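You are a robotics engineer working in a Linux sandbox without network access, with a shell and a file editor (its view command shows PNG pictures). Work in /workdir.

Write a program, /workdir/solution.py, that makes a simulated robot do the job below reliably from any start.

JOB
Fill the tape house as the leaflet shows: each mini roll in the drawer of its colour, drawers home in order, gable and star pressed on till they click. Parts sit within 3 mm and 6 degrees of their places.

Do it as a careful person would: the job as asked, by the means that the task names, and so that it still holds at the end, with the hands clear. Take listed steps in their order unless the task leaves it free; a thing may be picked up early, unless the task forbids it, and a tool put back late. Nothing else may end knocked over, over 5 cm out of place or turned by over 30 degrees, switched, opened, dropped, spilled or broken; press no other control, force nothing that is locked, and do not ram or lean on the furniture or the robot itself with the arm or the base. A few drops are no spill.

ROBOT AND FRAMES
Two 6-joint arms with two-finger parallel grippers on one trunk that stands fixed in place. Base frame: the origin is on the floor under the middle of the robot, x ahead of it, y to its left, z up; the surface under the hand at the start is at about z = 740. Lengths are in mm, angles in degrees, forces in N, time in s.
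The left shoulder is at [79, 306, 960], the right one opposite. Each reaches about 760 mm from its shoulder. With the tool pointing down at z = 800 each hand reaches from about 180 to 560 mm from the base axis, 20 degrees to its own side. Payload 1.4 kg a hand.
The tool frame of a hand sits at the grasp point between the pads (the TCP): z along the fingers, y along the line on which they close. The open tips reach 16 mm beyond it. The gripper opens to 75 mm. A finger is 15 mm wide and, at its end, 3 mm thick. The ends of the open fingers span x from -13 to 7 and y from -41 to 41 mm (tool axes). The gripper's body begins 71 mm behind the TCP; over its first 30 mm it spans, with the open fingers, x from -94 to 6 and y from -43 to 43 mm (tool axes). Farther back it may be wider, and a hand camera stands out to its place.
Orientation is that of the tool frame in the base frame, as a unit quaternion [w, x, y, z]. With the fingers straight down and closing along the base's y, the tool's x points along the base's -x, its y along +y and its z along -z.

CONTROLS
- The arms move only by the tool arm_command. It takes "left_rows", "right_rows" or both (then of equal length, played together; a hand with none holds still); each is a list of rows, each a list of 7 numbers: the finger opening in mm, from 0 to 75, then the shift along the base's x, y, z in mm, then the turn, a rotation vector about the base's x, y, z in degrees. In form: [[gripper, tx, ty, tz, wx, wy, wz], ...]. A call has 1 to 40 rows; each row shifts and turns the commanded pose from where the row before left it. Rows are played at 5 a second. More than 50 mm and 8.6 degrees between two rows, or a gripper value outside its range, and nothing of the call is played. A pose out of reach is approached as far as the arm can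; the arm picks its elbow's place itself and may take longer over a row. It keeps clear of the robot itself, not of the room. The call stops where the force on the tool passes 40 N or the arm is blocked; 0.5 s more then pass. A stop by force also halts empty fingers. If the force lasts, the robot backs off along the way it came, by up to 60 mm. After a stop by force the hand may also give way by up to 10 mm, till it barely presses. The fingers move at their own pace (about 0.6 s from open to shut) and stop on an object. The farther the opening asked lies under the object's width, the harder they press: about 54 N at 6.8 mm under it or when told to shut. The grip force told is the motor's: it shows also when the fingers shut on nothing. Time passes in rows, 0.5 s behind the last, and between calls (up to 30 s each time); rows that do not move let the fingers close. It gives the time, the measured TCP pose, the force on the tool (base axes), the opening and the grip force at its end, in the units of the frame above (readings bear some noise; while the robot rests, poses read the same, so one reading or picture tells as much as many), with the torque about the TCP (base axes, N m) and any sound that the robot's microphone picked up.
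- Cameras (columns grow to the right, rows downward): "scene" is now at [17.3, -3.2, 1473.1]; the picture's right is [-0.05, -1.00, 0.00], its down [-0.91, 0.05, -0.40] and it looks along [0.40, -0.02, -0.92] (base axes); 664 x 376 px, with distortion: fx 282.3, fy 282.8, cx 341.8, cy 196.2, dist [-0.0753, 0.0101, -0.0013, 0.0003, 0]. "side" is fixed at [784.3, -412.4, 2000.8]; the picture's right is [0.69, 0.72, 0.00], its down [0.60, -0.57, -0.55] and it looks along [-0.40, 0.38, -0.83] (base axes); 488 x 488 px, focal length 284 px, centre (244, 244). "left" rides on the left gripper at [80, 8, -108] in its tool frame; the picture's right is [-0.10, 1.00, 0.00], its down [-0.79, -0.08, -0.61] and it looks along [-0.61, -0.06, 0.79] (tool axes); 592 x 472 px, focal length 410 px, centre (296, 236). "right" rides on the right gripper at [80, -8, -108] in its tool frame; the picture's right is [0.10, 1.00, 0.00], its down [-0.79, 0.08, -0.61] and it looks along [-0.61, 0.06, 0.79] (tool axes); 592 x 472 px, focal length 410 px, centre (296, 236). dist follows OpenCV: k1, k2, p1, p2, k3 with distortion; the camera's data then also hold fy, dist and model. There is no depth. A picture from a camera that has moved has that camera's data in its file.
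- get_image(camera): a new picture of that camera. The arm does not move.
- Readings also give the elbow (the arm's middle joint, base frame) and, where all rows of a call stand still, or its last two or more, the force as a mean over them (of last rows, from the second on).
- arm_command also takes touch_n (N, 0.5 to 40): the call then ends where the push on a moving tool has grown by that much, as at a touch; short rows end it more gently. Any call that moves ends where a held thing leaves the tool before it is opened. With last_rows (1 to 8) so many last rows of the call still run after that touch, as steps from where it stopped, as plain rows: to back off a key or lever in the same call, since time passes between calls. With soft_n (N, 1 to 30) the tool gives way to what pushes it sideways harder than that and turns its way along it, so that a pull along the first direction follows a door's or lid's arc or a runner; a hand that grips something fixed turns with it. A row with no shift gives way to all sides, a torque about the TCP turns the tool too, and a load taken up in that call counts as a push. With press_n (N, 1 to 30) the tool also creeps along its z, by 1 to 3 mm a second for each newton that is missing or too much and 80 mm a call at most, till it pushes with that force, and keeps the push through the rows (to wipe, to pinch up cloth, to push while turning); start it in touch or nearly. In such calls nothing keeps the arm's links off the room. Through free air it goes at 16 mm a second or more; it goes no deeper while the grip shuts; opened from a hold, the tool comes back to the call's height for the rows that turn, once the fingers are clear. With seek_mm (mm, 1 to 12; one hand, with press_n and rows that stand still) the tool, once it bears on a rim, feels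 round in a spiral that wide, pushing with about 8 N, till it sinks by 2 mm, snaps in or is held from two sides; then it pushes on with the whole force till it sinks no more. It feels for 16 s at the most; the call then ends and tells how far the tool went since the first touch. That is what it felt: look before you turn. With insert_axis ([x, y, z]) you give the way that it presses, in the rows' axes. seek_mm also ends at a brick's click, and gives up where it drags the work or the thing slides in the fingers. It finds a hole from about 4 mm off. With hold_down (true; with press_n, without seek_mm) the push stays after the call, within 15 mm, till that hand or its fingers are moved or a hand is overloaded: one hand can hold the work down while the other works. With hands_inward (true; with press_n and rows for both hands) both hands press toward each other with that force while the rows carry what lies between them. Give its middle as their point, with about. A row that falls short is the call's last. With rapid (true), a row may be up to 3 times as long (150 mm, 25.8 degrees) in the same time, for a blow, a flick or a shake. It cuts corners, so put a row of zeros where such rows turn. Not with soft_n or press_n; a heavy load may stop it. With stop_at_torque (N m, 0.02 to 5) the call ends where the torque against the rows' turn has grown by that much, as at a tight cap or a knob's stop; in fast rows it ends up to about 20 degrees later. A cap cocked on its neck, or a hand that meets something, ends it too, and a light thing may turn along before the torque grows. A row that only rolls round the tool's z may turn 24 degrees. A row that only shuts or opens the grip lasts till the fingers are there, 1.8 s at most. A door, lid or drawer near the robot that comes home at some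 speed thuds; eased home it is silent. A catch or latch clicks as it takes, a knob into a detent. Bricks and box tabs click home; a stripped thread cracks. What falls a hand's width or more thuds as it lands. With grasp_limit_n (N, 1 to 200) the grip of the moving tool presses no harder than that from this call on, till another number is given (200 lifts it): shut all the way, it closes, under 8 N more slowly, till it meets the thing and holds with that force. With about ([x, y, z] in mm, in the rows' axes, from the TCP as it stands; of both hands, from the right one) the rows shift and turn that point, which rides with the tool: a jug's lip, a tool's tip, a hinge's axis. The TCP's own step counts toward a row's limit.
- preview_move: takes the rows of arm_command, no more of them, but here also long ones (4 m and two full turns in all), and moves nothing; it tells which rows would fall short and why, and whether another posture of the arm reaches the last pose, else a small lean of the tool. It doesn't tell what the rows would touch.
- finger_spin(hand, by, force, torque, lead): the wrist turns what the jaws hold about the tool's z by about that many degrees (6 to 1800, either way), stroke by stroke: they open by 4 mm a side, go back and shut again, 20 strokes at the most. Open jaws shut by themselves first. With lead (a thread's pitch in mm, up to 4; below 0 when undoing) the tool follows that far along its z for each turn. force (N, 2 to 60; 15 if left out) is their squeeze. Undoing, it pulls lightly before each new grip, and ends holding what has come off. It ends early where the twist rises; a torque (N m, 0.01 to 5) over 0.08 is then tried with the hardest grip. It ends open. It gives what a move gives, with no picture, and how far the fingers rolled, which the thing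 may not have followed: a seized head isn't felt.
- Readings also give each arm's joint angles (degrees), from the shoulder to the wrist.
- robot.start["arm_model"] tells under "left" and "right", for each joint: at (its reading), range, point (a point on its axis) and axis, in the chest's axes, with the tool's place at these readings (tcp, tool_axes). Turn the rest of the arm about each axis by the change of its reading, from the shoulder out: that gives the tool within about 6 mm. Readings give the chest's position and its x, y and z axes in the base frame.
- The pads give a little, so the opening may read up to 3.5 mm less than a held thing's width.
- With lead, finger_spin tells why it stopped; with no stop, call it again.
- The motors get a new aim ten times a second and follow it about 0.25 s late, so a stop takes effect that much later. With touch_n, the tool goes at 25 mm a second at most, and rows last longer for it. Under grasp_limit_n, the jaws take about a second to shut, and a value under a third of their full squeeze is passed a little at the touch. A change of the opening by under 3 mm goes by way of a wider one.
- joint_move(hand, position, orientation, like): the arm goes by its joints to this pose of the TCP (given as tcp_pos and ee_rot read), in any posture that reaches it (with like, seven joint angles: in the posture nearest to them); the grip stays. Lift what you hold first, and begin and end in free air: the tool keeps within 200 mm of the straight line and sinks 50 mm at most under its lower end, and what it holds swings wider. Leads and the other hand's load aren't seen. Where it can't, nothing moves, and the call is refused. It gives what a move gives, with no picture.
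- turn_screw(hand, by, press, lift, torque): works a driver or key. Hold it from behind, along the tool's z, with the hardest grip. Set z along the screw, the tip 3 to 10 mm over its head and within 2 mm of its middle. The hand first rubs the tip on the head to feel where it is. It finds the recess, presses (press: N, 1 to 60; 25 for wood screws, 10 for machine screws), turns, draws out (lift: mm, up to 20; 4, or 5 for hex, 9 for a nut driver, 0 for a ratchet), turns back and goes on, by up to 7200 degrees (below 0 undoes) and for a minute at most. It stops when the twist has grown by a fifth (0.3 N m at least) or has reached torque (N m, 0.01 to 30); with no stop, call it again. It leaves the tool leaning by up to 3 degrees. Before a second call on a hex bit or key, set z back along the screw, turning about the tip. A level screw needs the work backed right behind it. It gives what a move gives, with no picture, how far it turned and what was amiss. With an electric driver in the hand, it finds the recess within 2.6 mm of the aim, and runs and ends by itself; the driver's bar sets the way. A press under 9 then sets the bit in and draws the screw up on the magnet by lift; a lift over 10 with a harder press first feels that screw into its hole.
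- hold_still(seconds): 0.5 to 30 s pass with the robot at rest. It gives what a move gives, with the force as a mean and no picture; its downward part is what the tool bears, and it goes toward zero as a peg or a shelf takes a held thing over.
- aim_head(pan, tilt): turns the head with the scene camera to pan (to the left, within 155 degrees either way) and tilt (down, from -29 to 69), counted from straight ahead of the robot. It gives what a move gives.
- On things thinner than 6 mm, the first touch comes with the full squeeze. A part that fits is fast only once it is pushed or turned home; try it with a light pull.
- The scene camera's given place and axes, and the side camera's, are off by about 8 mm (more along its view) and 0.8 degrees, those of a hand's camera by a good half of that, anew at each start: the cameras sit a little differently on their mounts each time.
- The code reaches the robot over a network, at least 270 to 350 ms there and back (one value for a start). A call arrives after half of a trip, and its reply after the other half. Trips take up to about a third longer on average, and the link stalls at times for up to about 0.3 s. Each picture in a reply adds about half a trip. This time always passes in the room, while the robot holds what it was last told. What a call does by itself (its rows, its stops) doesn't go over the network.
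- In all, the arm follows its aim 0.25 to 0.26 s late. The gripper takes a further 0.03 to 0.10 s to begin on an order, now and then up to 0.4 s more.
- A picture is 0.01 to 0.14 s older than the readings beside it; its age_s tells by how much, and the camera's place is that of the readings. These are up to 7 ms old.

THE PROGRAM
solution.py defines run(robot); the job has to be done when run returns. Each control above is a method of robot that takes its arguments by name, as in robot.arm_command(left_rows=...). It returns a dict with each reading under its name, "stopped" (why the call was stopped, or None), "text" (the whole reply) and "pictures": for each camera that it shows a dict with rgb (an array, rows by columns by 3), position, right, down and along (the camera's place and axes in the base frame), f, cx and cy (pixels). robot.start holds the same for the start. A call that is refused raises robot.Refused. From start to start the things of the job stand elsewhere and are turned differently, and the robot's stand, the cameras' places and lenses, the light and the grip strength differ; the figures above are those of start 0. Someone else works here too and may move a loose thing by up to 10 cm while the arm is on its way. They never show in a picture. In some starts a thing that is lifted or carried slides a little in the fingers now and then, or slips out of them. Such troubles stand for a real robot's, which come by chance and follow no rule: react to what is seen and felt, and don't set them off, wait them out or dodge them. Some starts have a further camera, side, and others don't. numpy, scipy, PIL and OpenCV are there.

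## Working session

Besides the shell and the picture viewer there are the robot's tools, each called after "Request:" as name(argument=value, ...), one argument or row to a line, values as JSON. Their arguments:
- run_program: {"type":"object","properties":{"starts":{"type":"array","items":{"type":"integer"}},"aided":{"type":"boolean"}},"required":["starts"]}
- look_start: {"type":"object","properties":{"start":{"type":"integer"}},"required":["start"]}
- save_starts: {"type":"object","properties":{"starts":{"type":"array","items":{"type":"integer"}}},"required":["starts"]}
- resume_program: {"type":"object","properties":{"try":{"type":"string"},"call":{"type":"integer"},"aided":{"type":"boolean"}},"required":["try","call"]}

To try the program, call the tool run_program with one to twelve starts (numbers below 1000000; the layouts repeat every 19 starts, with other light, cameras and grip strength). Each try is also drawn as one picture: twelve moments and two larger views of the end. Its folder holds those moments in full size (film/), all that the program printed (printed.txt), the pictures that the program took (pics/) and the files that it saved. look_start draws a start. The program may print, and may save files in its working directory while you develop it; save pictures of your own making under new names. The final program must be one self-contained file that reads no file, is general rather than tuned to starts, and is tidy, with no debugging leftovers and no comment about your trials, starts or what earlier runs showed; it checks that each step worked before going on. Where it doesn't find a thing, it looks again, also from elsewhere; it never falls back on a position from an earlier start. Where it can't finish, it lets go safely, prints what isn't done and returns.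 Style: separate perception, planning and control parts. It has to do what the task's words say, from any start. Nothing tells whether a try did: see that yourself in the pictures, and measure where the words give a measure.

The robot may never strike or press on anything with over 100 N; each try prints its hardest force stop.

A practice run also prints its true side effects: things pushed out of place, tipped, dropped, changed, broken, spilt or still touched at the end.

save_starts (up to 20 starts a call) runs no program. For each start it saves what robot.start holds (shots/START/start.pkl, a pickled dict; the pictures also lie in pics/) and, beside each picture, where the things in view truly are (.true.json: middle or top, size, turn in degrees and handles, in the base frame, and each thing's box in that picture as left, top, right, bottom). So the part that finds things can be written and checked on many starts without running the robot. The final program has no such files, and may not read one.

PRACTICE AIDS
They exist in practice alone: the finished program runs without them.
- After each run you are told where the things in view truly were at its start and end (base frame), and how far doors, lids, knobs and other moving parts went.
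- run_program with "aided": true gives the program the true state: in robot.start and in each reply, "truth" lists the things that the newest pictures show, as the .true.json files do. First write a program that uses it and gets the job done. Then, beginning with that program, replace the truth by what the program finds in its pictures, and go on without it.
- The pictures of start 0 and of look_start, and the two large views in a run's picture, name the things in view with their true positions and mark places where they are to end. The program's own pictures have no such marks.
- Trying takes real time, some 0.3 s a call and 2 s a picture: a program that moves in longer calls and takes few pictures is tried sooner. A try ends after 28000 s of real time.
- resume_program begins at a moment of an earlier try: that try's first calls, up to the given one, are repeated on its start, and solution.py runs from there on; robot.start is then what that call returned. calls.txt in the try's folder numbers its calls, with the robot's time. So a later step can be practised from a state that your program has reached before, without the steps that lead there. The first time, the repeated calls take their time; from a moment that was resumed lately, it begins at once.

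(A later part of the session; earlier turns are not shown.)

View /workdir/v/b.png

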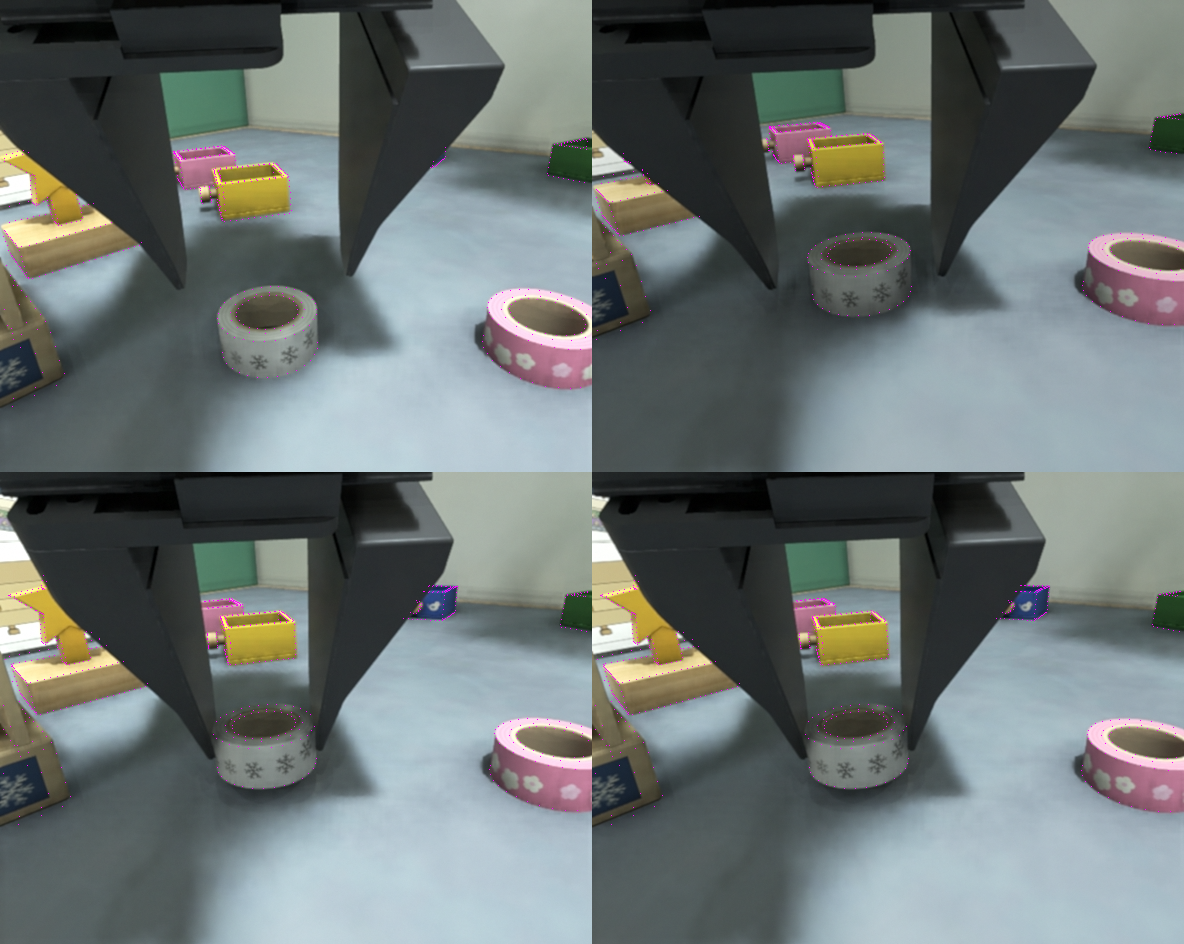

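View /workdir/v/a.png

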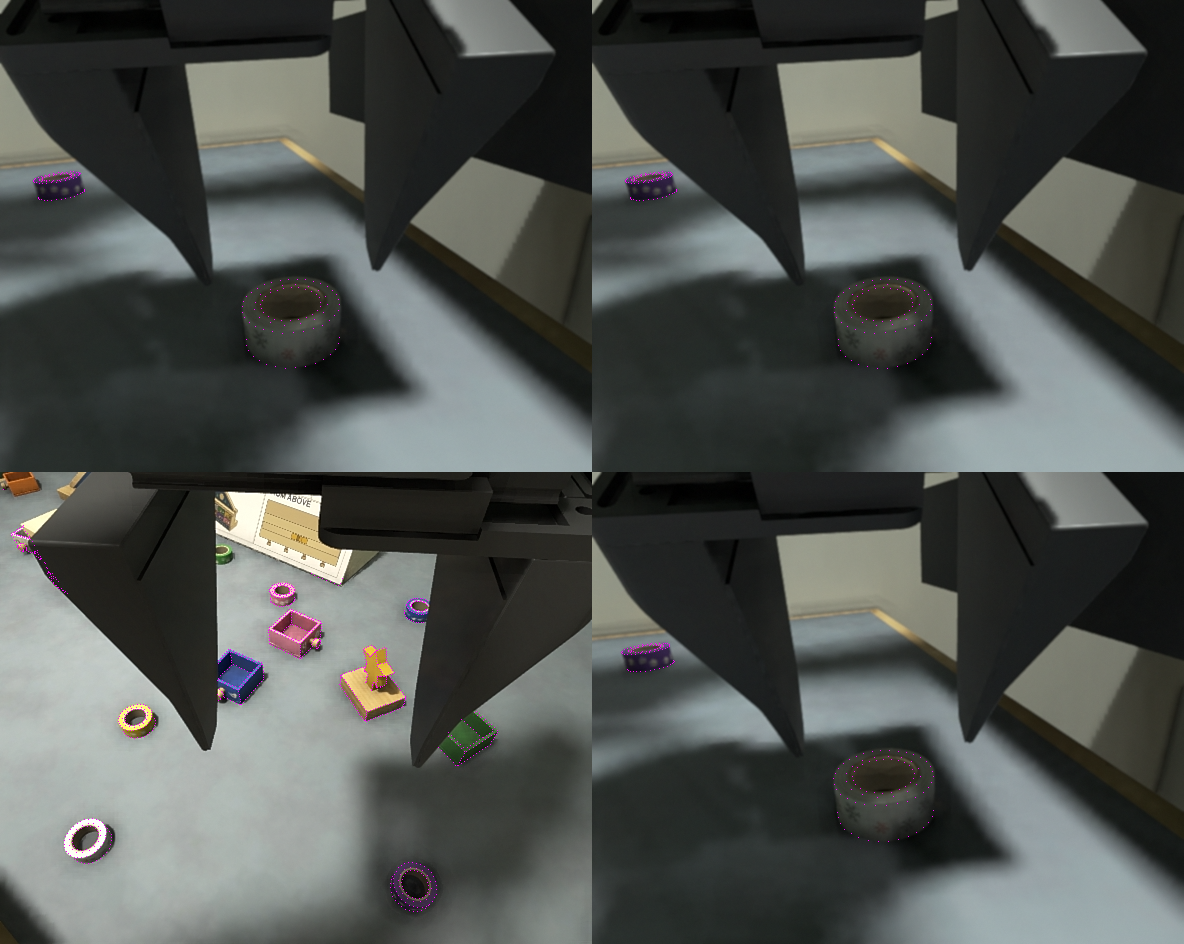

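```bash
cd /workdir/dev; sed -n 1,200p src/40_vision.py; grep -n "^ROLL\|^def roll" -A8 src/20_shapes.py | head -30
```

```text
# =============================================================================
# Perception: edges in a hand camera's picture, matched with the shapes
# =============================================================================

def edge_grain(slope_x, slope_y):
    """How clearly edges run in which direction, as vectors at twice their normals' angle."""
    xx, yy, xy = (np.einsum("ijk,ijk->ij", a, b)
                  for a, b in ((slope_x, slope_x), (slope_y, slope_y), (slope_x, slope_y)))
    strength = xx + yy + CLEAR_EDGE ** 2
    return np.dstack([(xx - yy) / strength, 2 * xy / strength])


def blurred(image, width):
    return cv2.GaussianBlur(image, (0, 0), width)


def doubled(normals):
    return np.c_[normals[:, 0] ** 2 - normals[:, 1] ** 2, 2 * normals[:, 0] * normals[:, 1]]


def slopes(image):
    return cv2.Scharr(image, -1, 1, 0, scale=1 / 32), cv2.Scharr(image, -1, 0, 1, scale=1 / 32)


CLEAR_EDGE = 0.03
EDGE_NOISE = 1.2
TONE_MIX = np.array([[0.4, 0.45, 0.15], [1.0, -1.0, 0.0], [-0.5, -0.5, 1.0]], np.float32)


def camera_of(data):
    return pose(data["position"], np.array([data["right"], data["down"], data["along"]]).T)


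class Picture:
    """A hand camera's picture. Poses given to it are in the camera's frame."""

    def __init__(self, data):
        self.rgb = np.ascontiguousarray(data["rgb"])
        self.focal = data["f"]
        self.centre = np.array([data["cx"], data["cy"]]) - 0.5
        self.size = np.array(self.rgb.shape[1::-1])
        self.tone = cv2.transform(cv2.log(blurred(self.rgb.astype(np.float32), 0.7) + 20), TONE_MIX)
        self.slopes = slopes(self.tone)

    def grains(self):
        """The edge grain, blurred much and little."""
        grain = edge_grain(*self.slopes)
        return blurred(grain, 2.0), blurred(grain, 0.6)

    def pixels(self, points):
        return points[..., :2] / np.maximum(points[..., 2:], 1.0) * self.focal + self.centre

    def at(self, image, pixels):
        return cv2.remap(image, pixels[None].astype(np.float32), None, cv2.INTER_LINEAR)[0]

    def sees(self, points, screens):
        """Which points lie in the picture, behind none of the screens (shapes with poses)."""
        pixels = self.pixels(points)
        seen = (points[:, 2] > 20) & (pixels > 3).all(axis=1) & (pixels < self.size - 4).all(axis=1)
        for shape, place in screens:
            centre = carry(place, shape.solids.centre)
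            share = (points @ centre / (points ** 2).sum(axis=1)).clip(0, 1)
            near = seen & (np.linalg.norm(points * share[:, None] - centre, axis=1) < shape.solids.radius)
            if near.any():
                back = inverse(place)
                seen[near] = ~shape.solids.hides(carry(back, points[near]), back[:3, 3])
        return seen

    def lines(self, points, directions):
        """For edge points: their pixels, their normals, and how much of their length shows."""
        pixels = self.pixels(points)
        along = self.pixels(points + 0.1 * directions) - pixels
        length = np.linalg.norm(along, axis=1) + 1e-9
        return pixels, np.c_[-along[:, 1], along[:, 0]] / length[:, None], 10 * length * points[:, 2] / self.focal

    def edge_offsets(self, pixels, normals, reach):
        """The way along each normal to the likeliest edge, and that edge's clarity from 0 to 1."""
        steps = np.linspace(-reach - 1, reach + 1, 4 * math.ceil(reach) + 5)
        spots = (pixels[:, None] + steps[:, None] * normals[:, None]).astype(np.float32)
        slope_x, slope_y = (cv2.remap(s, spots, None, cv2.INTER_CUBIC) for s in self.slopes)
        nx, ny = normals.T[:, :, None, None].astype(np.float32)
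        across = np.sqrt(((slope_x * nx + slope_y * ny) ** 2).sum(axis=2))
        along = np.sqrt(((slope_y * nx - slope_x * ny) ** 2).sum(axis=2))[:, 1:-1]
        middle = across[:, 1:-1]
        peak = (middle >= across[:, :-2]) & (middle > across[:, 2:]) & (middle > 1.5 * along)
        clarity = peak * middle ** 2 / (middle ** 2 + (0.7 * CLEAR_EDGE) ** 2)
        rows = np.arange(len(pixels))
        best = (clarity * np.exp(-0.5 * (steps[1:-1] / (0.6 * reach)) ** 2)).argmax(axis=1)
        before, top, after = (across[rows, best + k] for k in range(3))
        refinement = ((after - before) / np.maximum(2 * top - before - after, 1e-9)).clip(-1, 1)
        return steps[best + 1] + refinement * (steps[1] - steps[0]) / 2, clarity[rows, best]

    def contrast(self, channel, high, low, hidden):
        """For each row of point pairs, how plainly a channel is higher at the one than at the other."""
        values, clear = [], True
        for points in (high, low):
            pixels = self.pixels(points).astype(np.float32)
            values.append(cv2.remap(channel, pixels, None, cv2.INTER_LINEAR))
            clear &= (cv2.remap(1 - hidden, pixels, None, cv2.INTER_NEAREST) > 0) & (points[..., 2] > 50)
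        return (clear * (((values[0] - values[1]) / 0.25).clip(0, 1) - 0.4)).sum(axis=1)

    def silhouettes(self, screens, grow):
        mask = np.zeros(self.rgb.shape[:2], np.uint8)
        for shape, place in screens:
            for corners in shape.bulk.corners:
                points = carry(place, corners)
                if (points[:, 2] > 5).all():
                    cv2.fillConvexPoly(mask, cv2.convexHull(self.pixels(points).astype(np.int32)), 1)
        return cv2.dilate(mask, np.ones((2 * grow + 1,) * 2, np.uint8))


class Sighting:
    """A shape fitted to a picture's edges, starting from a guess with a 6 x 6 spread.

    Support is the share of its edges that were found; balance is the same for its worst direction.
    """

    def __init__(self, picture, shape, guess, spread, screens):
        self.picture, self.shape, self.screens = picture, shape, screens
        self.guess = self.pose = guess
        self.spread = spread + 1e-6 * np.eye(6)
        self.information, self.pull = np.zeros((6, 6)), np.zeros(6)
        self.weights = np.zeros(0)
        self.support = self.evidence = self.balance = 0.0
        self.distance = np.linalg.norm(carry(guess, shape.solids.centre))
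        self.coarseness = max(1.0, 0.4 * picture.focal / self.distance)
        self.find_shown()
        if len(self.shown) >= 16:
            self.search()
            self.refine()

    def project(self, chosen):
        points = carry(self.pose, self.shape.points[chosen])
        return points, *self.picture.lines(points, self.shape.directions[chosen] @ self.pose[:3, :3].T)

    def find_shown(self):
        """Notes which edge points show, and what share they are of those that face the camera."""
        points, _, _, length = self.project(slice(None))
        facing = (length > 0.25) & ~self.shape.solids.hides(self.shape.points, inverse(self.pose)[:3, 3])
        self.shown = np.flatnonzero(facing)[self.picture.sees(points[facing], self.screens)]
        self.share = len(self.shown) / max(1, facing.sum())

    def rates(self, chosen, points, normals):
        """Pixels along each normal for a unit step of the shape in its own frame."""
        slope = np.c_[normals, -(normals * points[:, :2]).sum(axis=1) / points[:, 2]]
        slope = slope * self.picture.focal / points[:, 2:] @ self.pose[:3, :3]
        return np.c_[slope, np.radians(np.cross(self.shape.points[chosen], slope))]

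    def search(self):
        """Tries poses all over the spread, where that is wider than an edge's reach."""
        chosen = self.shown[::max(1, len(self.shown) // 90)]
        points, pixels, normals, _ = self.project(chosen)
        root = np.linalg.cholesky(self.spread)
        moves = np.stack([self.rates(chosen, points, np.tile(axis, (len(chosen), 1))) @ root for axis in np.eye(2)], 1)
        width = np.sqrt((moves ** 2).sum(axis=(1, 2)).mean())
        if width < 1.2:
            return
        dice = np.random.default_rng(0)
        tries = np.vstack([np.zeros(6), 1.3 * dice.normal(size=(int(min(4000, 150 + 40 * width ** 2)), 6))])
        moves, pixels, wanted = (np.float32(a) for a in (moves.reshape(-1, 6).T, pixels, doubled(normals).ravel()))
        coarse, fine = self.picture.grains
        for grain, scatter in ((coarse, 0.5), (coarse, 0.3), (fine, 0.2), (fine, 0.1), (fine, 0.0)):
            spots = pixels + (np.float32(tries) @ moves).reshape(len(tries), -1, 2)
            fits = cv2.remap(grain, spots, None, cv2.INTER_LINEAR).reshape(len(tries), -1) @ wanted / len(chosen)
            best = tries[np.argsort(0.002 * (tries ** 2).sum(axis=1) - fits)[:12]]
            tries = np.vstack([best, np.repeat(best, 20, axis=0) + scatter * dice.normal(size=(240, 6))])
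        self.pose = self.pose @ from_step(root @ best[0])

    def refine(self):
        stiffness = np.linalg.inv(self.spread)
        coarseness = self.coarseness
        for reach in (3.5, 3.0, 2.5, 2.0, 2.0):
            if reach in (3.5, 2.5):
                self.find_shown()
                if len(self.shown) < 16:
                    self.support = self.evidence = 0.0
                    return
            points, pixels, normals, _ = self.project(self.shown)
            offsets, clarity = self.picture.edge_offsets(pixels, normals, reach * coarseness)
            self.weights = clarity / (1 + (offsets / (0.5 * reach * coarseness)) ** 2) ** 2
            rates = self.rates(self.shown, points, normals) / coarseness
            self.information = rates.T @ (rates * self.weights[:, None])
            self.pull = rates.T @ (self.weights * offsets / coarseness)
            strayed = to_step(inverse(self.guess) @ self.pose)
            step = np.linalg.solve(self.information + stiffness, self.pull - stiffness @ strayed)
            self.pose = self.pose @ from_step(step)
            self.pull -= self.information @ step
        self.support, self.evidence = self.weights.mean(), self.weights.sum()
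        possible = rates[:, :2].T @ rates[:, :2] + 0.1 * np.eye(2)
        self.balance = np.linalg.eigvals(np.linalg.solve(possible, self.information[:2, :2])).real.min()

    def measurement(self, guess):
        """As a linear measurement of the step from a guess: its rates, its value and its noise."""
        values, vectors = np.linalg.eigh(self.information)
        roots, vectors = np.sqrt(values[values > 1e-3]), vectors[:, values > 1e-3].T
        rates = roots[:, None] * vectors
        value = rates @ to_step(inverse(guess) @ self.pose) + vectors @ self.pull / roots
        floor = np.repeat([0.15, 10.0 / self.shape.solids.radius], 3) * (20 if self.shape is LEAFLET else 1)
        return rates, value, EDGE_NOISE ** 2 * np.eye(len(roots)) + rates * floor ** 2 @ rates.T
18:ROLL_SEAT = shift(z=4.5)
19-GABLE_SEAT = shift(28.0, 0.0, 93.3)
20-STAR_SEAT = shift(z=70.0)
21-GABLE_IN_HOLDER = shift(z=16.0)
22-STAR_IN_BLOCK = shift(z=18.0)
23-CORE = 10.85  # The radius of a roll's hole.
24-PEG = 10.0  # The length of the gable's pegs and of the star's tab.
25-
26-
27:def roll_shape():
28-    rings = ((17.5, 15.0, 32), (17.5, 0.7, 32), (13.2, 15.0, 16), (CORE, 15.0, 24))
29-    return Shape([], rounded=[prism(circle(17.5, 16), 2, (0, 15))],
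30-                 lines=[ring_stroke(radius, (0, 0), 2, level, count) for radius, level, count in rings],
31-                 paint=prism(circle(17.5, 16), 2, (2.5, 7.5, 12.5)))
32-
33-
34-def drawer_shape():
35-    outer, inner, height = (-24, 24), (-21, 21), (0, 26)
--
100:ROLL, DRAWER, HOUSE, GABLE, STAR = roll_shape(), drawer_shape(), house_shape(), gable_shape(), star_shape()
101-HOLDER = Shape([box((-30, 30), (-125, 125), (0, 16))], 6.3)
102-BLOCK = Shape([box((-25, 25), (-30, 30), (0, 18))], 3.1)
103-FULL_HOLDER = joined((HOLDER, np.eye(4)), (GABLE, GABLE_IN_HOLDER))
104-FULL_BLOCK = joined((BLOCK, np.eye(4)), (STAR, STAR_IN_BLOCK))
105-STANDS = {FULL_HOLDER: (HOLDER, GABLE, GABLE_IN_HOLDER), FULL_BLOCK: (BLOCK, STAR, STAR_IN_BLOCK)}
106-LEAFLET = leaflet_shape()
107-SMALL = (ROLL, DRAWER)
108-NOUNS = {ROLL: "roll", DRAWER: "drawer", HOUSE: "house", GABLE: "gable", STAR: "star", HOLDER: "gable's rest",
```

```bash
cd /workdir/dev; cat replay.py | head -60; cat > d1.py <<'E'
# dump sighting cases: d1.py run ncalls -> /tmp/cases_<run>.pkl
from replay import *
import pickle
run=sys.argv[1];N=int(sys.argv[2]);cases=[]
def setup(G):
    names={v:k for k,v in G.items() if isinstance(v,G['Shape'])};names.update({v:('FINGERS',k) for k,v in G['FINGERS'].items()})
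    fo=G['World'].follow
    def follow(s,view,t):
        sh=s.sought_as(t);guess,doubt=view.guess(t),view.doubt(t);scr=view.screens(but=s.family(t) if sh in G['STANDS'] else [t]);m=t.missed
        fo(s,view,t)
        if t.name and not m and np.trace(doubt[:2,:2])<100 and np.linalg.norm(guess[:3,3])<260 and t in s.things:
            if not hasattr(view,'k'): view.k=len(pics);pics.append(dict(rgb=view.picture.rgb,f=view.picture.focal,cx=view.picture.centre[0]+.5,cy=view.picture.centre[1]+.5))
            b=t.bearer
            cases.append(dict(n=G['R'].n,k=view.k,arm=view.arm.name,shape=names[sh],name=t.name,guess=guess,doubt=doubt,scr=[(names[a],p) for a,p in scr if a in names],ok=t.sighting is not None,missed=t.missed,
               where='table' if b is None else 'held' if b in s.arms else names[b.shape],pose=t.sighting.pose if t.sighting else None))
    G['World'].follow=follow
pics=[]
replay(run,N,setup=setup,quiet=True)
pickle.dump((pics,cases),open('/tmp/cases_%s.pkl'%run.split('start')[1],'wb'));print(run,len(pics),len(cases))
E
for p in "027_start109 027_start111" "027_start101 027_start110" "026_start84 027_start97" "027_start105 027_start98"; do for r in $p; do python3 d1.py ../runs/$r 300 & done; wait; done
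```

```text
# replay(run, hook): runs the run's own solution.py (or given source) against its log
import pickle,sys,time,glob,os,zlib
os.environ['OPENBLAS_NUM_THREADS']='1'
import numpy as np,cv2
class End(BaseException): pass
def entries(run):
    f=open(run+'/log.pkl','rb');E=[]
    while True:
        try: E.append(pickle.load(f))
        except Exception: return E
def pic_files(run): return sorted(glob.glob(run+'/pics/*.png'))
class Replay:
    class Refused(Exception): pass
    def __init__(s,run,stop=None,quiet=False,strict=True):
        s.run=run;s.E=entries(run);s.start=s.E[0][2];s.n=0;s.t=0;s.stop=stop or len(s.E)-1;s.quiet=quiet;s.strict=strict;s.last=s.start
        s.files={};F=pic_files(run);k=len(F)-sum(len(e[2]['pictures']) for e in s.E[1:])
        for i,e in enumerate(s.E):
            for c in (e[2]['pictures'] if i else ()): s.files[i,c]=F[k];k+=1
    def note(s,*a):
        if not s.quiet: print('[%d %.0f]'%(s.n,s.t),*a)
    def reply(s,n):
        r=dict(s.E[n][2]);r['pictures']={c:dict(p,rgb=cv2.imread(s.files[n,c])[...,::-1]) for c,p in r['pictures'].items()};return r
    def __getattr__(s,name):
        if name.startswith('_'): raise AttributeError(name)
        def call(**kw):
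            if s.n>=s.stop: raise End()
            s.n+=1
            if s.E[s.n][0]!=name: print('DIVERGED at',s.n,name,s.E[s.n][0]);raise End()
            r=s.reply(s.n);s.t=r.get('t',s.t);s.last=r;return r
        return call
def replay(run,stop=None,src=None,setup=None,quiet=False):
    G={'__name__':'sol'};src=src or run+'/solution.py';exec(compile(open(src).read(),src,'exec'),G)
    init=G['World'].__init__
    def wi(self,*a,**k): init(self,*a,**k);G['W']=self
    G['World'].__init__=wi
    R=Replay(run,stop,quiet);G['R']=R
    if setup: setup(G)
    cwd=os.getcwd();os.makedirs('/tmp/rp',exist_ok=True);R.files={k:os.path.abspath(v) for k,v in R.files.items()};os.chdir('/tmp/rp')
    try: G['run'](R)
    except End: pass
    os.chdir(cwd);return G
Could not finish the white roll and drawer, as the white roll does not show where it should.
Not done: the white roll and drawer; the green roll and drawer; the yellow roll and drawer; the blue roll and drawer; the orange roll and drawer; the purple roll and drawer; the pink roll and drawer; the gable; putting the gable's rest back; the star; putting the star's block back; the last check; taking the hands away.
calls 226 t 445.4 cpu 35
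../runs/027_start109 65 188
Could not finish the white roll and drawer, as the white roll does not show where it should.
Not done: the white roll and drawer; the green roll and drawer; the yellow roll and drawer; the blue roll and drawer; the orange roll and drawer; the purple roll and drawer; the pink roll and drawer; the gable; putting the gable's rest back; the star; putting the star's block back; the last check; taking the hands away.
calls 254 t 420.5 cpu 43
../runs/027_start111 84 214
../runs/027_start101 110 339
../runs/027_start110 88 264
../runs/026_start84 105 280
../runs/027_start97 103 288
../runs/027_start98 111 370
../runs/027_start105 107 369
```

```bash
cd /workdir/dev; for s in 103 110; do echo == $s; cat ../runs/027_start$s/notes.txt | cut -c1-170 | sed -n '/mount gable/,$p' | head -60; done
```

```text
== 103
[711 1288] mount gable house
[711 1288] slide gable's rest Move(left c33 w16 tilt47 tw27@6 -> [574. 254.] yaw15 [])
[714 1297]    see gable's rest 0.62/0.53 m0
[715 1300]    str err [ 0.4 -0.4 -0.5  0.1 -0.1  0.1] w74.6 
[716 1300]    see gable's rest 0.59/0.68 m0
[716 1300] clasp left gable's rest Grasp(w16 tilt47)
[720 1308] release left
[722 1312]    str err [-2.2  0.7 -0.3 -0.   0.1  0.1] w74.7 
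[723 1312]    see gable's rest 0.57/0.46 m0
[723 1312] pick left gable Grasp(w16 tilt20)
[725 1315]    see gable 0.59/0.60 m0 [ 0.2 -0.1 -0.1  0.3 -0.2  0.1]
[726 1318]    str err [ 1.7  1.7  1.2  0.3 -0.1 -0. ] w35.8 
[727 1318]    see gable 0.69/0.59 m0 [ 0.1 -0.1 -0.2  0.3 -0.1  0. ]
[728 1321]    nudge [2.4 2.  2. ] -> [-2.4 -0.7 -3.7] J [1, 2, 3, 4, 5, 6]
[729 1321]    see gable 0.60/0.69 m0 [ 0.1 -0.1 -0.2  0.3 -0.1  0. ]
[729 1321] clasp left gable Grasp(w16 tilt20)
[731 1325]    str err [-2.2  0.1 -2.1  0.1  0.6 -0. ] w15.7 
[732 1325]    see gable 0.51/0.65 m0 [ 0.   0.2 -0.4 -0.2 -0.  -0.4]
[732 1325] run
[736 1334]    see house 0.46/0.70 m0 gable 0.70/0.85 m0 [-0.7  6.4 -3.2 -0.4 -1.3  0.4]
[736 1334] !! a pose is out of reach
[737 1337] mount gable house
[737 1337] run
[738 1341] !! the left arm finds no clear way
[739 1342] mount gable house
[739 1342] run
[739 1342] !! the left arm finds no clear way
[740 1343] mount gable house
[740 1343] run
[740 1343] !! the left arm finds no clear way
[741 1344] mount gable house
[741 1344] run
[741 1344] !! the left arm finds no clear way
[741 1344] GIVE UP Traceback (most recent call last):
  File "solution.py", line 3062, in run
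    self.persist(step, *arguments)
    ~~~~~~~~~~~~^^^^^^^^^^^^^^^^^^
  File "solution.py", line 3038, in persist
    return step(*arguments)
  File "solution.py", line 3120, in g
    return f(*a,**k)
  File "solution.py", line 2976, in mount
    Fitting(part.bearer, bearer, seats[strains.argmin()]).run()
    ~~~~~~~~~~~~~~~~~~~~~~~~~~~~~~~~~~~~~~~~~~~~~~~~~~~~~~~~~^^
  File "solution.py", line 3120, in g
    return f(*a,**k)
  File "solution.py", line 2708, in run
    self.approach()
    ~~~~~~~~~~~~~^^
  File "solution.py", line 2671, in approach
    arm.travel(self.tool(PEG + 18.0))
    ~~~~~~~~~~^^^^^^^^^^^^^^^^^^^^^^^
  File "solution.py", line 2295, in travel
    raise NoWay(f"the {self.name} arm finds no clear way")
<run_path>.NoWay: the left arm finds no clear way

[741 1344] set_down left
[744 1356]    str err [-0.7  0.7 10.  -0.6 -0.1 -0.3] w15.7 
[744 1356] release left
[745 1357] !! a pose is out of reach
== 110
[826 1498] mount gable house
[826 1498] pick left gable Grasp(w16 tilt20)
[828 1505]    see gable 0.55/0.64 m0 [-0.1 -0.  -0.   0.  -0.  -0. ]
[829 1508]    str err [-0.3  0.  -0.2 -0.  -0.  -0.4] w35.9 
[830 1508]    see gable 0.67/0.60 m0 [-0.1 -0.  -0.   0.  -0.  -0. ]
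[830 1508] clasp left gable Grasp(w16 tilt20)
[832 1511]    str err [ 0.1  0.2 -0.9 -0.   0.1  0. ] w15.6 
[834 1511]    see gable 0.47/0.58 m0 [-0.  -8.2 -9.6 -1.3  0.2  0.2]
[834 1511] run
[835 1515] !! the left arm stopped: stopped in row 8 (left hand): the held thing left the tool; the commanded pose is now the measured one
[836 1516] mount gable house
[836 1516] !! the gable has fallen
[836 1516] mount gable house
[836 1516] !! the gable has fallen
[836 1516] mount gable house
[836 1516] !! the gable has fallen
[836 1516] mount gable house
[836 1516] !! the gable has fallen
[836 1516] GIVE UP 
```

```bash
cd /workdir/dev; grep -c "left the tool" ../runs/0*/notes.txt | grep -v ":0"; cat > u3.py <<'E'
# big in-hand offsets from the notes
import glob,re,numpy as np,sys
for run in sorted(glob.glob('../runs/02[3-9]_start*')):
    out=[];held=None;last=0
    try: L=open(run+'/notes.txt').read().split('\n')
    except: continue
    n=0
    for l in L:
        m=re.search(r'\] clasp (\w+) (.*) Grasp',l)
        if m: held=m[2];last=np.zeros(3);n+=1
        if '] release' in l: held=None
        if held and '   see' in l:
            m=re.search(re.escape(held)+r' [\d.]+/[\d.]+ m\d+ \[([^\]]*)\]',l)
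            if m:
                v=np.array(m[1].split(),float)
                if np.linalg.norm(v[:3]-last)>4.5: out.append('%s %s %s'%(l.split()[0],held,v.round().astype(int)))
                last=v[:3]
    print(run[8:],n,out)
E
python3 u3.py | cut -c1-330; python3 r10.py ../runs/027_start110 829 837 | cut -c1-200
```

```text
../runs/015_start16/notes.txt:1
../runs/022_start44/notes.txt:1
../runs/022_start52/notes.txt:1
../runs/023_start73/notes.txt:1
../runs/027_start105/notes.txt:1
../runs/027_start110/notes.txt:1
023_start58 28 ['[464 blue drawer [-3  0 -7  0 13 -1]']
023_start59 36 ['[215 red drawer [-1  0 -9  0  1  0]', '[601 orange drawer [-3  0  3  0 -7  0]', '[805 gable [ 0 -2 -4 -2  0  0]']
023_start60 34 []
023_start62 30 []
023_start63 39 []
023_start65 7 []
023_start66 36 ['[353 green roll [-1  0 -6  0  1  0]']
023_start70 36 []
023_start71 38 []
023_start72 42 []
023_start73 41 ['[273 white roll [ 0  0  6  1 -1  0]']
023_start74 40 []
026_start76 36 []
026_start77 35 []
026_start80 32 []
026_start81 36 ['[653 pink roll [-4  0 -4  0  1  0]']
026_start83 28 ['[337 blue roll [ 0 -1  5  0  0  0]']
026_start84 20 ['[265 white roll [ 1  1  5 -1  0  0]', '[401 yellow roll [ -2   3 -14   1   0   0]']
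026_start86 5 []
026_start87 30 []
026_start88 35 ['[177 red drawer [ -5   0 -14   0   0   0]', '[382 yellow drawer [ -3   0 -12   0   0   0]']
026_start92 34 ['[251 green roll [ 0  0 -5  0  0  0]']
026_start93 39 []
026_start94 31 []
027_start101 41 ['[776 star [ 2  4  0  5 -3 -2]']
027_start102 30 []
027_start103 32 ['[150 blue roll [-6  0  2  1  2  0]', '[277 white roll [ 0  1  6 -1  0  0]', '[736 gable [-1  6 -3  0 -1  0]']
027_start104 37 ['[53 pink roll [-5  0  0  0  1  0]']
027_start105 32 ['[461 orange roll [ 0 -1  5  1  0  0]']
027_start107 39 ['[371 yellow roll [2 0 4 0 0 0]']
027_start108 40 []
027_start109 10 []
027_start110 43 ['[164 yellow roll [-5  0 -1  0  1  0]', '[227 green drawer [-3  0 -4  0  0  0]', '[380 white roll [ 0 -2  4  0  0  0]', '[834 gable [  0  -8 -10  -1   0   0]']
027_start111 13 []
027_start97 38 []
027_start98 33 ['[435 orange roll [ 2 -1  6  1  0  0]']
829 l n=7 g=36 d=[ -3.1  -2.  -52.2  -0.8  -0.1   0.2] tcp=[482.6, 384.1, 805.0] J=[ -13.1   50.6   71.6   69.9   72.  -115.3] w=35.9 left joints allow a turn about the tool's z of: [0.0, -240.0]
831 l n=1 g=0 d=[0. 0. 0. 0. 0. 0.] tcp=[482.0, 383.9, 804.5] J=[ -13.    50.7   71.6   70.    72.  -115.3] w=15.6 left joints allow a turn about the tool's z of: [0.0, -240.0]
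832 l n=4 g=0 d=[ 4.8  1.1 38.7  0.4 -1.6 -0. ] tcp=[482.1, 384.2, 825.8] J=[ -13.1   49.2   69.3   73.9   72.  -115.3] w=15.6 left joints allow a turn about the tool's z of: [0.0, -80.0]
835 l n=18 g=0 d=[ -15.4 -352.8   78.5    4.4    0.8   11.4] tcp=[452.4, 308.4, 919.6] J=[  -3.4   33.7   73.7   80.8   70.6 -102.3] w=0.0 left joints allow a turn about the tool's z of: [10.0, -230.0
836 l n=1 g=0 d=[0. 0. 0. 0. 0. 0.] tcp=[451.0, 308.2, 919.9] J=[  -3.4   33.4   74.1   80.7   70.6 -102.3] w=0.0 left joints allow a turn about the tool's z of: [10.0, -230.0]
837 l n=18 g=0 d=[-218.    29.3   89.2   17.2   12.1  112.4] tcp=[236.3, 336.0, 1012.9] J=[-11.5  -7.4 104.6  85.8  90.6   2.3] w=0.0 left joints allow a turn about the tool's z of: [80.0, -70.0]
```

```bash
cd /workdir/dev; for r in 015_start16 022_start44 022_start52 023_start73 027_start105; do echo == $r; grep -B7 -A9 "left the tool" ../runs/$r/notes.txt | cut -c1-170; done; cat > u4.py <<'E'
from replay import *
run=sys.argv[1];a,b=map(int,sys.argv[2:4]);E=entries(run)
for n in range(a,b):
    r=E[n][2];T=r.get('truth')
    print(n,E[n][0],r.get('heard',''),[(t['name'],t.get('middle'),t.get('turn',t.get('yaw'))) for t in (T or []) if sys.argv[4] in t['name']] if T else '')
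E
python3 u4.py ../runs/027_start110 826 838 gable 2>&1 | cut -c1-260
```

```text
== 015_start16
[226 382]    str err [-1.4 -0.2  1.8  0.2  0.1 -0.5] w47.6
[227 382]    see house 0.59/0.72 m0 white drawer 0.53/0.75 m0 [ 0.6 -0.1  0.1  0.   0.7 -0. ]
[228 388]    str err [ 0.   0.1  0.6  0.1  0.1 -0.2] w47.6
[229 388]    see house 0.59/0.72 m0 white drawer 0.57/0.64 m0 [ 0.5 -0.1  0.1  0.   0.7 -0. ]
[229 388] release left 60.0
[230 390] push_home left house white drawer
[231 392]    str err [0.5 0.8 1.3 0.3 0.2 0.4] w59.6
[232 395] !! the left arm stopped: stopped in row 1 (left hand): the held thing left the tool; the commanded pose is now the measured one
[232 395] stow white
[232 395] push_home left house white drawer
[233 396]    str err [ 0.7 -1.9  0.9 -0.1 -0.3 -0.1] w25.9
[235 397]    see house 0.57/0.83 m0 white drawer 0.55/0.65 m0 [ 0.5 -0.1  0.3 -0.   0.9  0.6]
[236 401]    str err [-11.5   2.5  -6.9   1.    2.4  -0.9] w25.9
[237 402]    str err [ 0.1 -0.1 -0.6  0.2  0.1 -0.2] w25.9
[238 402]    see house 0.60/0.82 m0 white drawer 0.50/0.65 m0 [-0.4 -0.1  0.2  0.2  0.8 -0.8]
[238 402] stow green
[238 402] fill green
== 022_start44
[817 1377] slide gable's rest Move(left c189 w16 tilt54 tw-36@-46 -> [584. 386.] yaw-9 [])
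[819 1383]    see gable's rest 0.58/0.69 m0
[820 1386]    str err [-1.4 -0.9 -3.6  0.1  0.8 -0.1] w75.2 
[821 1386]    see gable's rest 0.52/0.87 m0
[822 1388]    nudge [-1.  -1.2 -3.2] -> [ 0.2 -1.   0.2] J [1, 2, 3, 4, 5, 6]
[823 1388]    see gable's rest 0.53/0.87 m0
[823 1388] clasp left gable's rest Grasp(w16 tilt54)
[825 1393] !! the left arm stopped: stopped in row 7 (left hand): the held thing left the tool; the commanded pose is now the measured one
[825 1393] mount gable house
[825 1393] slide gable's rest Move(left c190 w16 tilt54 tw-36@-46 -> [584. 386.] yaw-9 [])
[827 1395]    see gable's rest 0.66/0.56 m0
[827 1395] !! the gable's rest has moved
[827 1395] mount gable house
[827 1395] slide gable's rest Move(left c159 w16 tilt54 tw0@-46 -> [583. 333.] yaw-11 [])
[829 1399]    see gable's rest 0.71/0.69 m0
[830 1402]    str err [ 0.9 -0.5  3.1 -0.1  0.2 -0.3] w35.9 
[831 1402]    see gable's rest 0.56/0.88 m0
== 022_start52
[38 75] pick left red roll Grasp(w35 tilt15)
[41 86]    see red roll 0.62/1.00 m0
[42 88]    str err [ 0.4  1.2 11.  -0.1  0.   0.2] w54.6 
[43 88]    see red roll 0.67/1.00 m0
[44 90]    str err [-0.6  0.5 10.8 -0.3  0.1  0. ] w54.8 
[45 90]    see red roll 0.69/1.00 m0
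[45 90] clasp left red roll Grasp(w35 tilt15)
[46 94] !! the left arm stopped: stopped in row 1 (left hand): the held thing left the tool; the commanded pose is now the measured one
[46 94] stow red
[46 94] carry_out red roll Move(left c36 w35 tilt15 tw0@3 -> [550. 200.] yaw0 [])
[46 94] pick left red roll Grasp(w35 tilt15)
[48 97]    see red roll 0.62/1.00 m0
[49 100]    str err [ 2.9 -1.5 11.  -0.7 -1.   0.1] w55.2 
[50 100]    see red roll 0.66/1.00 m0
[51 102]    str err [ 3.2 -1.6 10.9 -0.6 -0.7 -0.3] w55.2 
[52 102]    see red roll 0.65/1.00 m0
[52 102] clasp left red roll Grasp(w35 tilt15)
== 023_start73
[813 1503]    str err [ 0.5 -1.  -2.5 -0.3  0.6 -0.2] w75.1 
[814 1503]    see gable's rest 0.71/0.54 m0
[815 1506]    str err [-2.6  0.2 -5.8  0.2  0.7 -0.1] w75.1 
[816 1506]    see gable's rest 0.71/0.68 m0
[817 1508]    nudge [-0.  -0.4 -5.2] -> [ 1.8 -1.1  1. ] J [1, 2, 3, 4, 5, 6]
[818 1508]    see gable's rest 0.71/0.65 m0
[818 1508] clasp left gable's rest Grasp(w16 tilt35)
[820 1514] !! the left arm stopped: stopped in row 7 (left hand): the held thing left the tool; the commanded pose is now the measured one
[820 1514] mount gable house
[820 1514] slide gable's rest Move(left c24 w16 tilt35 tw-18@13 -> [551. 368.] yaw3 [])
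[823 1518]    see gable's rest None m2
[824 1526]    str err [-0.1  0.   2.1 -0.3 -0.1  0.2] w74.9 
[826 1526]    see gable's rest None m3
[827 1530]    str err [ 0.1 -1.2  0.9 -0.2  0.3 -0.3] w74.9 
[828 1530]    see gable's rest 0.64/0.51 m0
[829 1533]    str err [ 0.1  0.8  1.8 -0.   0.   0.1] w74.9 
[830 1533]    see gable's rest 0.65/0.64 m0
== 027_start105
[624 1118]    see house 0.66/0.53 m0 pink drawer 0.72/0.36 m0 [-0.1  0.2 -0.  -0.  -0.  -0.1]
[624 1118] mount gable house
[624 1118] slide gable's rest Move(left c60 w16 tilt47 tw-47@-6 -> [547. 337.] yaw0 [])
[627 1128]    see gable's rest 0.65/0.45 m0
[628 1131]    str err [-0.8  0.  -1.8 -0.1 -0.1  0.1] w75.0 
[629 1131]    see gable's rest 0.63/0.71 m0
[629 1131] clasp left gable's rest Grasp(w16 tilt47)
[630 1134] !! the left arm stopped: stopped in row 1 (left hand): the held thing left the tool; the commanded pose is now the measured one
[634 1145] release left
[636 1148]    str err [-0.3 -0.3  0.3 -0.1  0.1  0. ] w75.0 
[637 1148]    see gable's rest 0.53/0.50 m0
[637 1148] pick left gable Grasp(w16 tilt30)
[639 1156]    see gable 0.59/0.50 m0 [ 0.1 -0.  -0.1  0.1 -0.3  0. ]
[640 1160]    str err [-0.1  2.3 -0.6  0.  -0.2  0.1] w36.0 
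[641 1160]    see gable 0.54/0.70 m0 [ 0.1 -0.  -0.1  0.1 -0.3  0. ]
[642 1162]    nudge [-1.8  2.1 -0.2] -> [ 0.3  0.8 -4.3] J [1, 2, 3, 4, 5, 6]
[643 1162]    see gable 0.55/0.62 m0 [-0.1 -0.1 -0.2  0.5  0.1  0.3]
826 get_image  []
827 arm_command  []
828 get_image  []
829 arm_command  []
830 get_image  []
831 arm_command  []
832 arm_command  []
833 get_image  []
834 get_image  []
835 arm_command  []
836 arm_command  []
837 arm_command  []
```

```bash
cd /workdir/dev; cat r9.py | head -30; python3 - <<'E'
from replay import *
E=entries('../runs/027_start110')
for n in (833,834,835,836): 
    r=E[n][2];print(n,list(r.keys()),str(r.get('truth'))[:600]); print(r['text'][:700] if n==835 else '')
E
SC=1.0 timeout 500 python3 sh1.py ../runs/027_start110 828 830 833 834 | cut -c1-100
```

```text
# r9.py NNN: per run, mean true offsets of drawers and rolls after they were pushed home (aided runs)
from r1 import *
import glob
for run in sorted(glob.glob('../runs/%s_start*'%sys.argv[1])):
    S=series(run);D=[];R=[]
    for i in range(8):
        rows=[x[3] for x in S if ('l',i) in x[3] and x[3]['l',i][0]>-5]
        D.append('%.0f'%np.mean([r['l',i][0] for r in rows[-8:]]) if rows else '.')
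        o=[r['m',i]-r['l',i] for r in rows if ('m',i) in r]
        R.append('%.1f,%.1f'%tuple(np.mean(o,0))+'*'*int(np.linalg.norm(np.mean(o,0))>2.5) if o else '.')
    print(run.split('start')[1],'D',*D,'R',*R)
833 ['stopped', 'text', 'taken', 'truth', 'pictures'] [{'name': 'plywood house', 'centre': [487.0, 21.0, 787.0], 'size': [229.0, 86.0, 94.0], 'yaw': -91.0, 'tilt': 0, 'foot_top_z': [740.0, 834.0]}, {'name': 'little drawer', 'centre': [463.0, 101.0, 808.0], 'size': [48.0, 60.0, 26.0], 'yaw': -91.0, 'tilt': 0, 'foot_top_z': [795.0, 821.0]}, {'name': 'mini roll', 'centre': [470.0, 100.0, 807.0], 'size': [35.0, 35.0, 15.0], 'yaw': -17.0, 'tilt': 0, 'foot_top_z': [799.0, 814.0]}, {'name': 'little drawer', 'centre': [462.0, 49.0, 808.0], 'size': [48.0, 60.0, 26.0], 'yaw': -91.0, 'tilt': 0, 'foot_top_z': [795.0, 821.0]}, {'name': 'mini roll', 'centre': 

834 ['stopped', 'text', 'taken', 'truth', 'pictures'] [{'name': 'plywood house', 'centre': [487.0, 21.0, 787.0], 'size': [229.0, 86.0, 94.0], 'yaw': -91.0, 'tilt': 0, 'foot_top_z': [740.0, 834.0]}, {'name': 'little drawer', 'centre': [463.0, 101.0, 808.0], 'size': [48.0, 60.0, 26.0], 'yaw': -91.0, 'tilt': 0, 'foot_top_z': [795.0, 821.0]}, {'name': 'mini roll', 'centre': [470.0, 100.0, 807.0], 'size': [35.0, 35.0, 15.0], 'yaw': -17.0, 'tilt': 0, 'foot_top_z': [799.0, 814.0]}, {'name': 'little drawer', 'centre': [462.0, 49.0, 808.0], 'size': [48.0, 60.0, 26.0], 'yaw': -91.0, 'tilt': 0, 'foot_top_z': [795.0, 821.0]}, {'name': 'mini roll', 'centre': 

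835 ['stopped', 'text', 't', 'left_tcp_pos', 'left_ee_rot', 'left_ft_force', 'left_wrist_torque', 'left_gripper_width', 'left_grip_force', 'left_joint angles', 'left_elbow', 'right_tcp_pos', 'right_ee_rot', 'right_ft_force', 'right_wrist_torque', 'right_gripper_width', 'right_grip_force', 'right_joint angles', 'right_elbow', "left joints allow a turn about the tool's z of", 'chest position', 'chest axes', 'stopped in row 8 (left hand)', 'truth', 'pictures'] [{'name': 'plywood house', 'centre': [487.0, 21.0, 787.0], 'size': [229.0, 86.0, 94.0], 'yaw': -91.0, 'tilt': 0, 'foot_top_z': [740.0, 834.0]}, {'name': 'little drawer', 'centre': [463.0, 101.0, 808.0], 'size': [48.0, 60.0, 26.0], 'yaw': -91.0, 'tilt': 0, 'foot_top_z': [795.0, 821.0]}, {'name': 'mini roll', 'centre': [470.0, 100.0, 807.0], 'size': [35.0, 35.0, 15.0], 'yaw': -17.0, 'tilt': 0, 'foot_top_z': [799.0, 814.0]}, {'name': 'little drawer', 'centre': [462.0, 49.0, 808.0], 'size': [48.0, 60.0, 26.0], 'yaw': -91.0, 'tilt': 0, 'foot_top_z': [795.0, 821.0]}, {'name': 'mini roll', 'centre': 
t: 1515.2
left_tcp_pos: [452.4, 308.4, 919.6]
left_ee_rot: [0.091, 0.739, 0.648, -0.158]
left_ft_force: [4.5, 2.4, 0.6]
left_wrist_torque: [-0.2, 0.01, 0.04]
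left_gripper_width: 0.0
left_grip_force: 39.5
left_joint angles: [-3.4, 33.7, 0.0, 73.7, 80.8, 70.6, -102.3]
left_elbow: [228.4, 309.3, 1176.8]
right_tcp_pos: [236.1, -339.5, 1009.2]
right_ee_rot: [-0.015, 0.084, 0.996, -0.007]
right_ft_force: [0.7, 0.8, 0.1]
right_wrist_torque: [-0.03, 0.02, 0.06]
right_gripper_width: 50.2
right_grip_force: 0.0
right_joint angles: [-11.4, -8.6, 0.0, 106.2, 84.1, 90.9, -1.6]
right_elbow: [40.6, -294.9, 1221.8]
left joints allow a turn about the tool's z of: [10.0, -230.0]
chest position: [0.1, 0.0, 960.
836 ['stopped', 'text', 't', 'left_tcp_pos', 'left_ee_rot', 'left_ft_force', 'left_mean force', 'left_wrist_torque', 'left_gripper_width', 'left_grip_force', 'left_joint angles', 'left_elbow', 'right_tcp_pos', 'right_ee_rot', 'right_ft_force', 'right_mean force', 'right_wrist_torque', 'right_gripper_width', 'right_grip_force', 'right_joint angles', 'right_elbow', "left joints allow a turn about the tool's z of", 'chest position', 'chest axes', 'truth', 'pictures'] [{'name': 'plywood house', 'centre': [487.0, 21.0, 787.0], 'size': [229.0, 86.0, 94.0], 'yaw': -91.0, 'tilt': 0, 'foot_top_z': [740.0, 834.0]}, {'name': 'little drawer', 'centre': [463.0, 101.0, 808.0], 'size': [48.0, 60.0, 26.0], 'yaw': -91.0, 'tilt': 0, 'foot_top_z': [795.0, 821.0]}, {'name': 'mini roll', 'centre': [470.0, 100.0, 807.0], 'size': [35.0, 35.0, 15.0], 'yaw': -17.0, 'tilt': 0, 'foot_top_z': [799.0, 814.0]}, {'name': 'little drawer', 'centre': [462.0, 49.0, 808.0], 'size': [48.0, 60.0, 26.0], 'yaw': -91.0, 'tilt': 0, 'foot_top_z': [795.0, 821.0]}, {'name': 'mini roll', 'centre': 

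828 [('roll', 'green', None, 0), ('roll', 'red', None, 0), ('drawer', 'purple', None, 0), ('drawer',
830 [('roll', 'green', None, 0), ('roll', 'red', None, 0), ('drawer', 'purple', None, 0), ('drawer',
833 [('roll', 'green', None, 0), ('roll', 'red', None, 0), ('drawer', 'purple', None, 0), ('drawer',
834 [('roll', 'green', None, 0), ('roll', 'red', None, 0), ('drawer', 'purple', None, 0), ('drawer',
```

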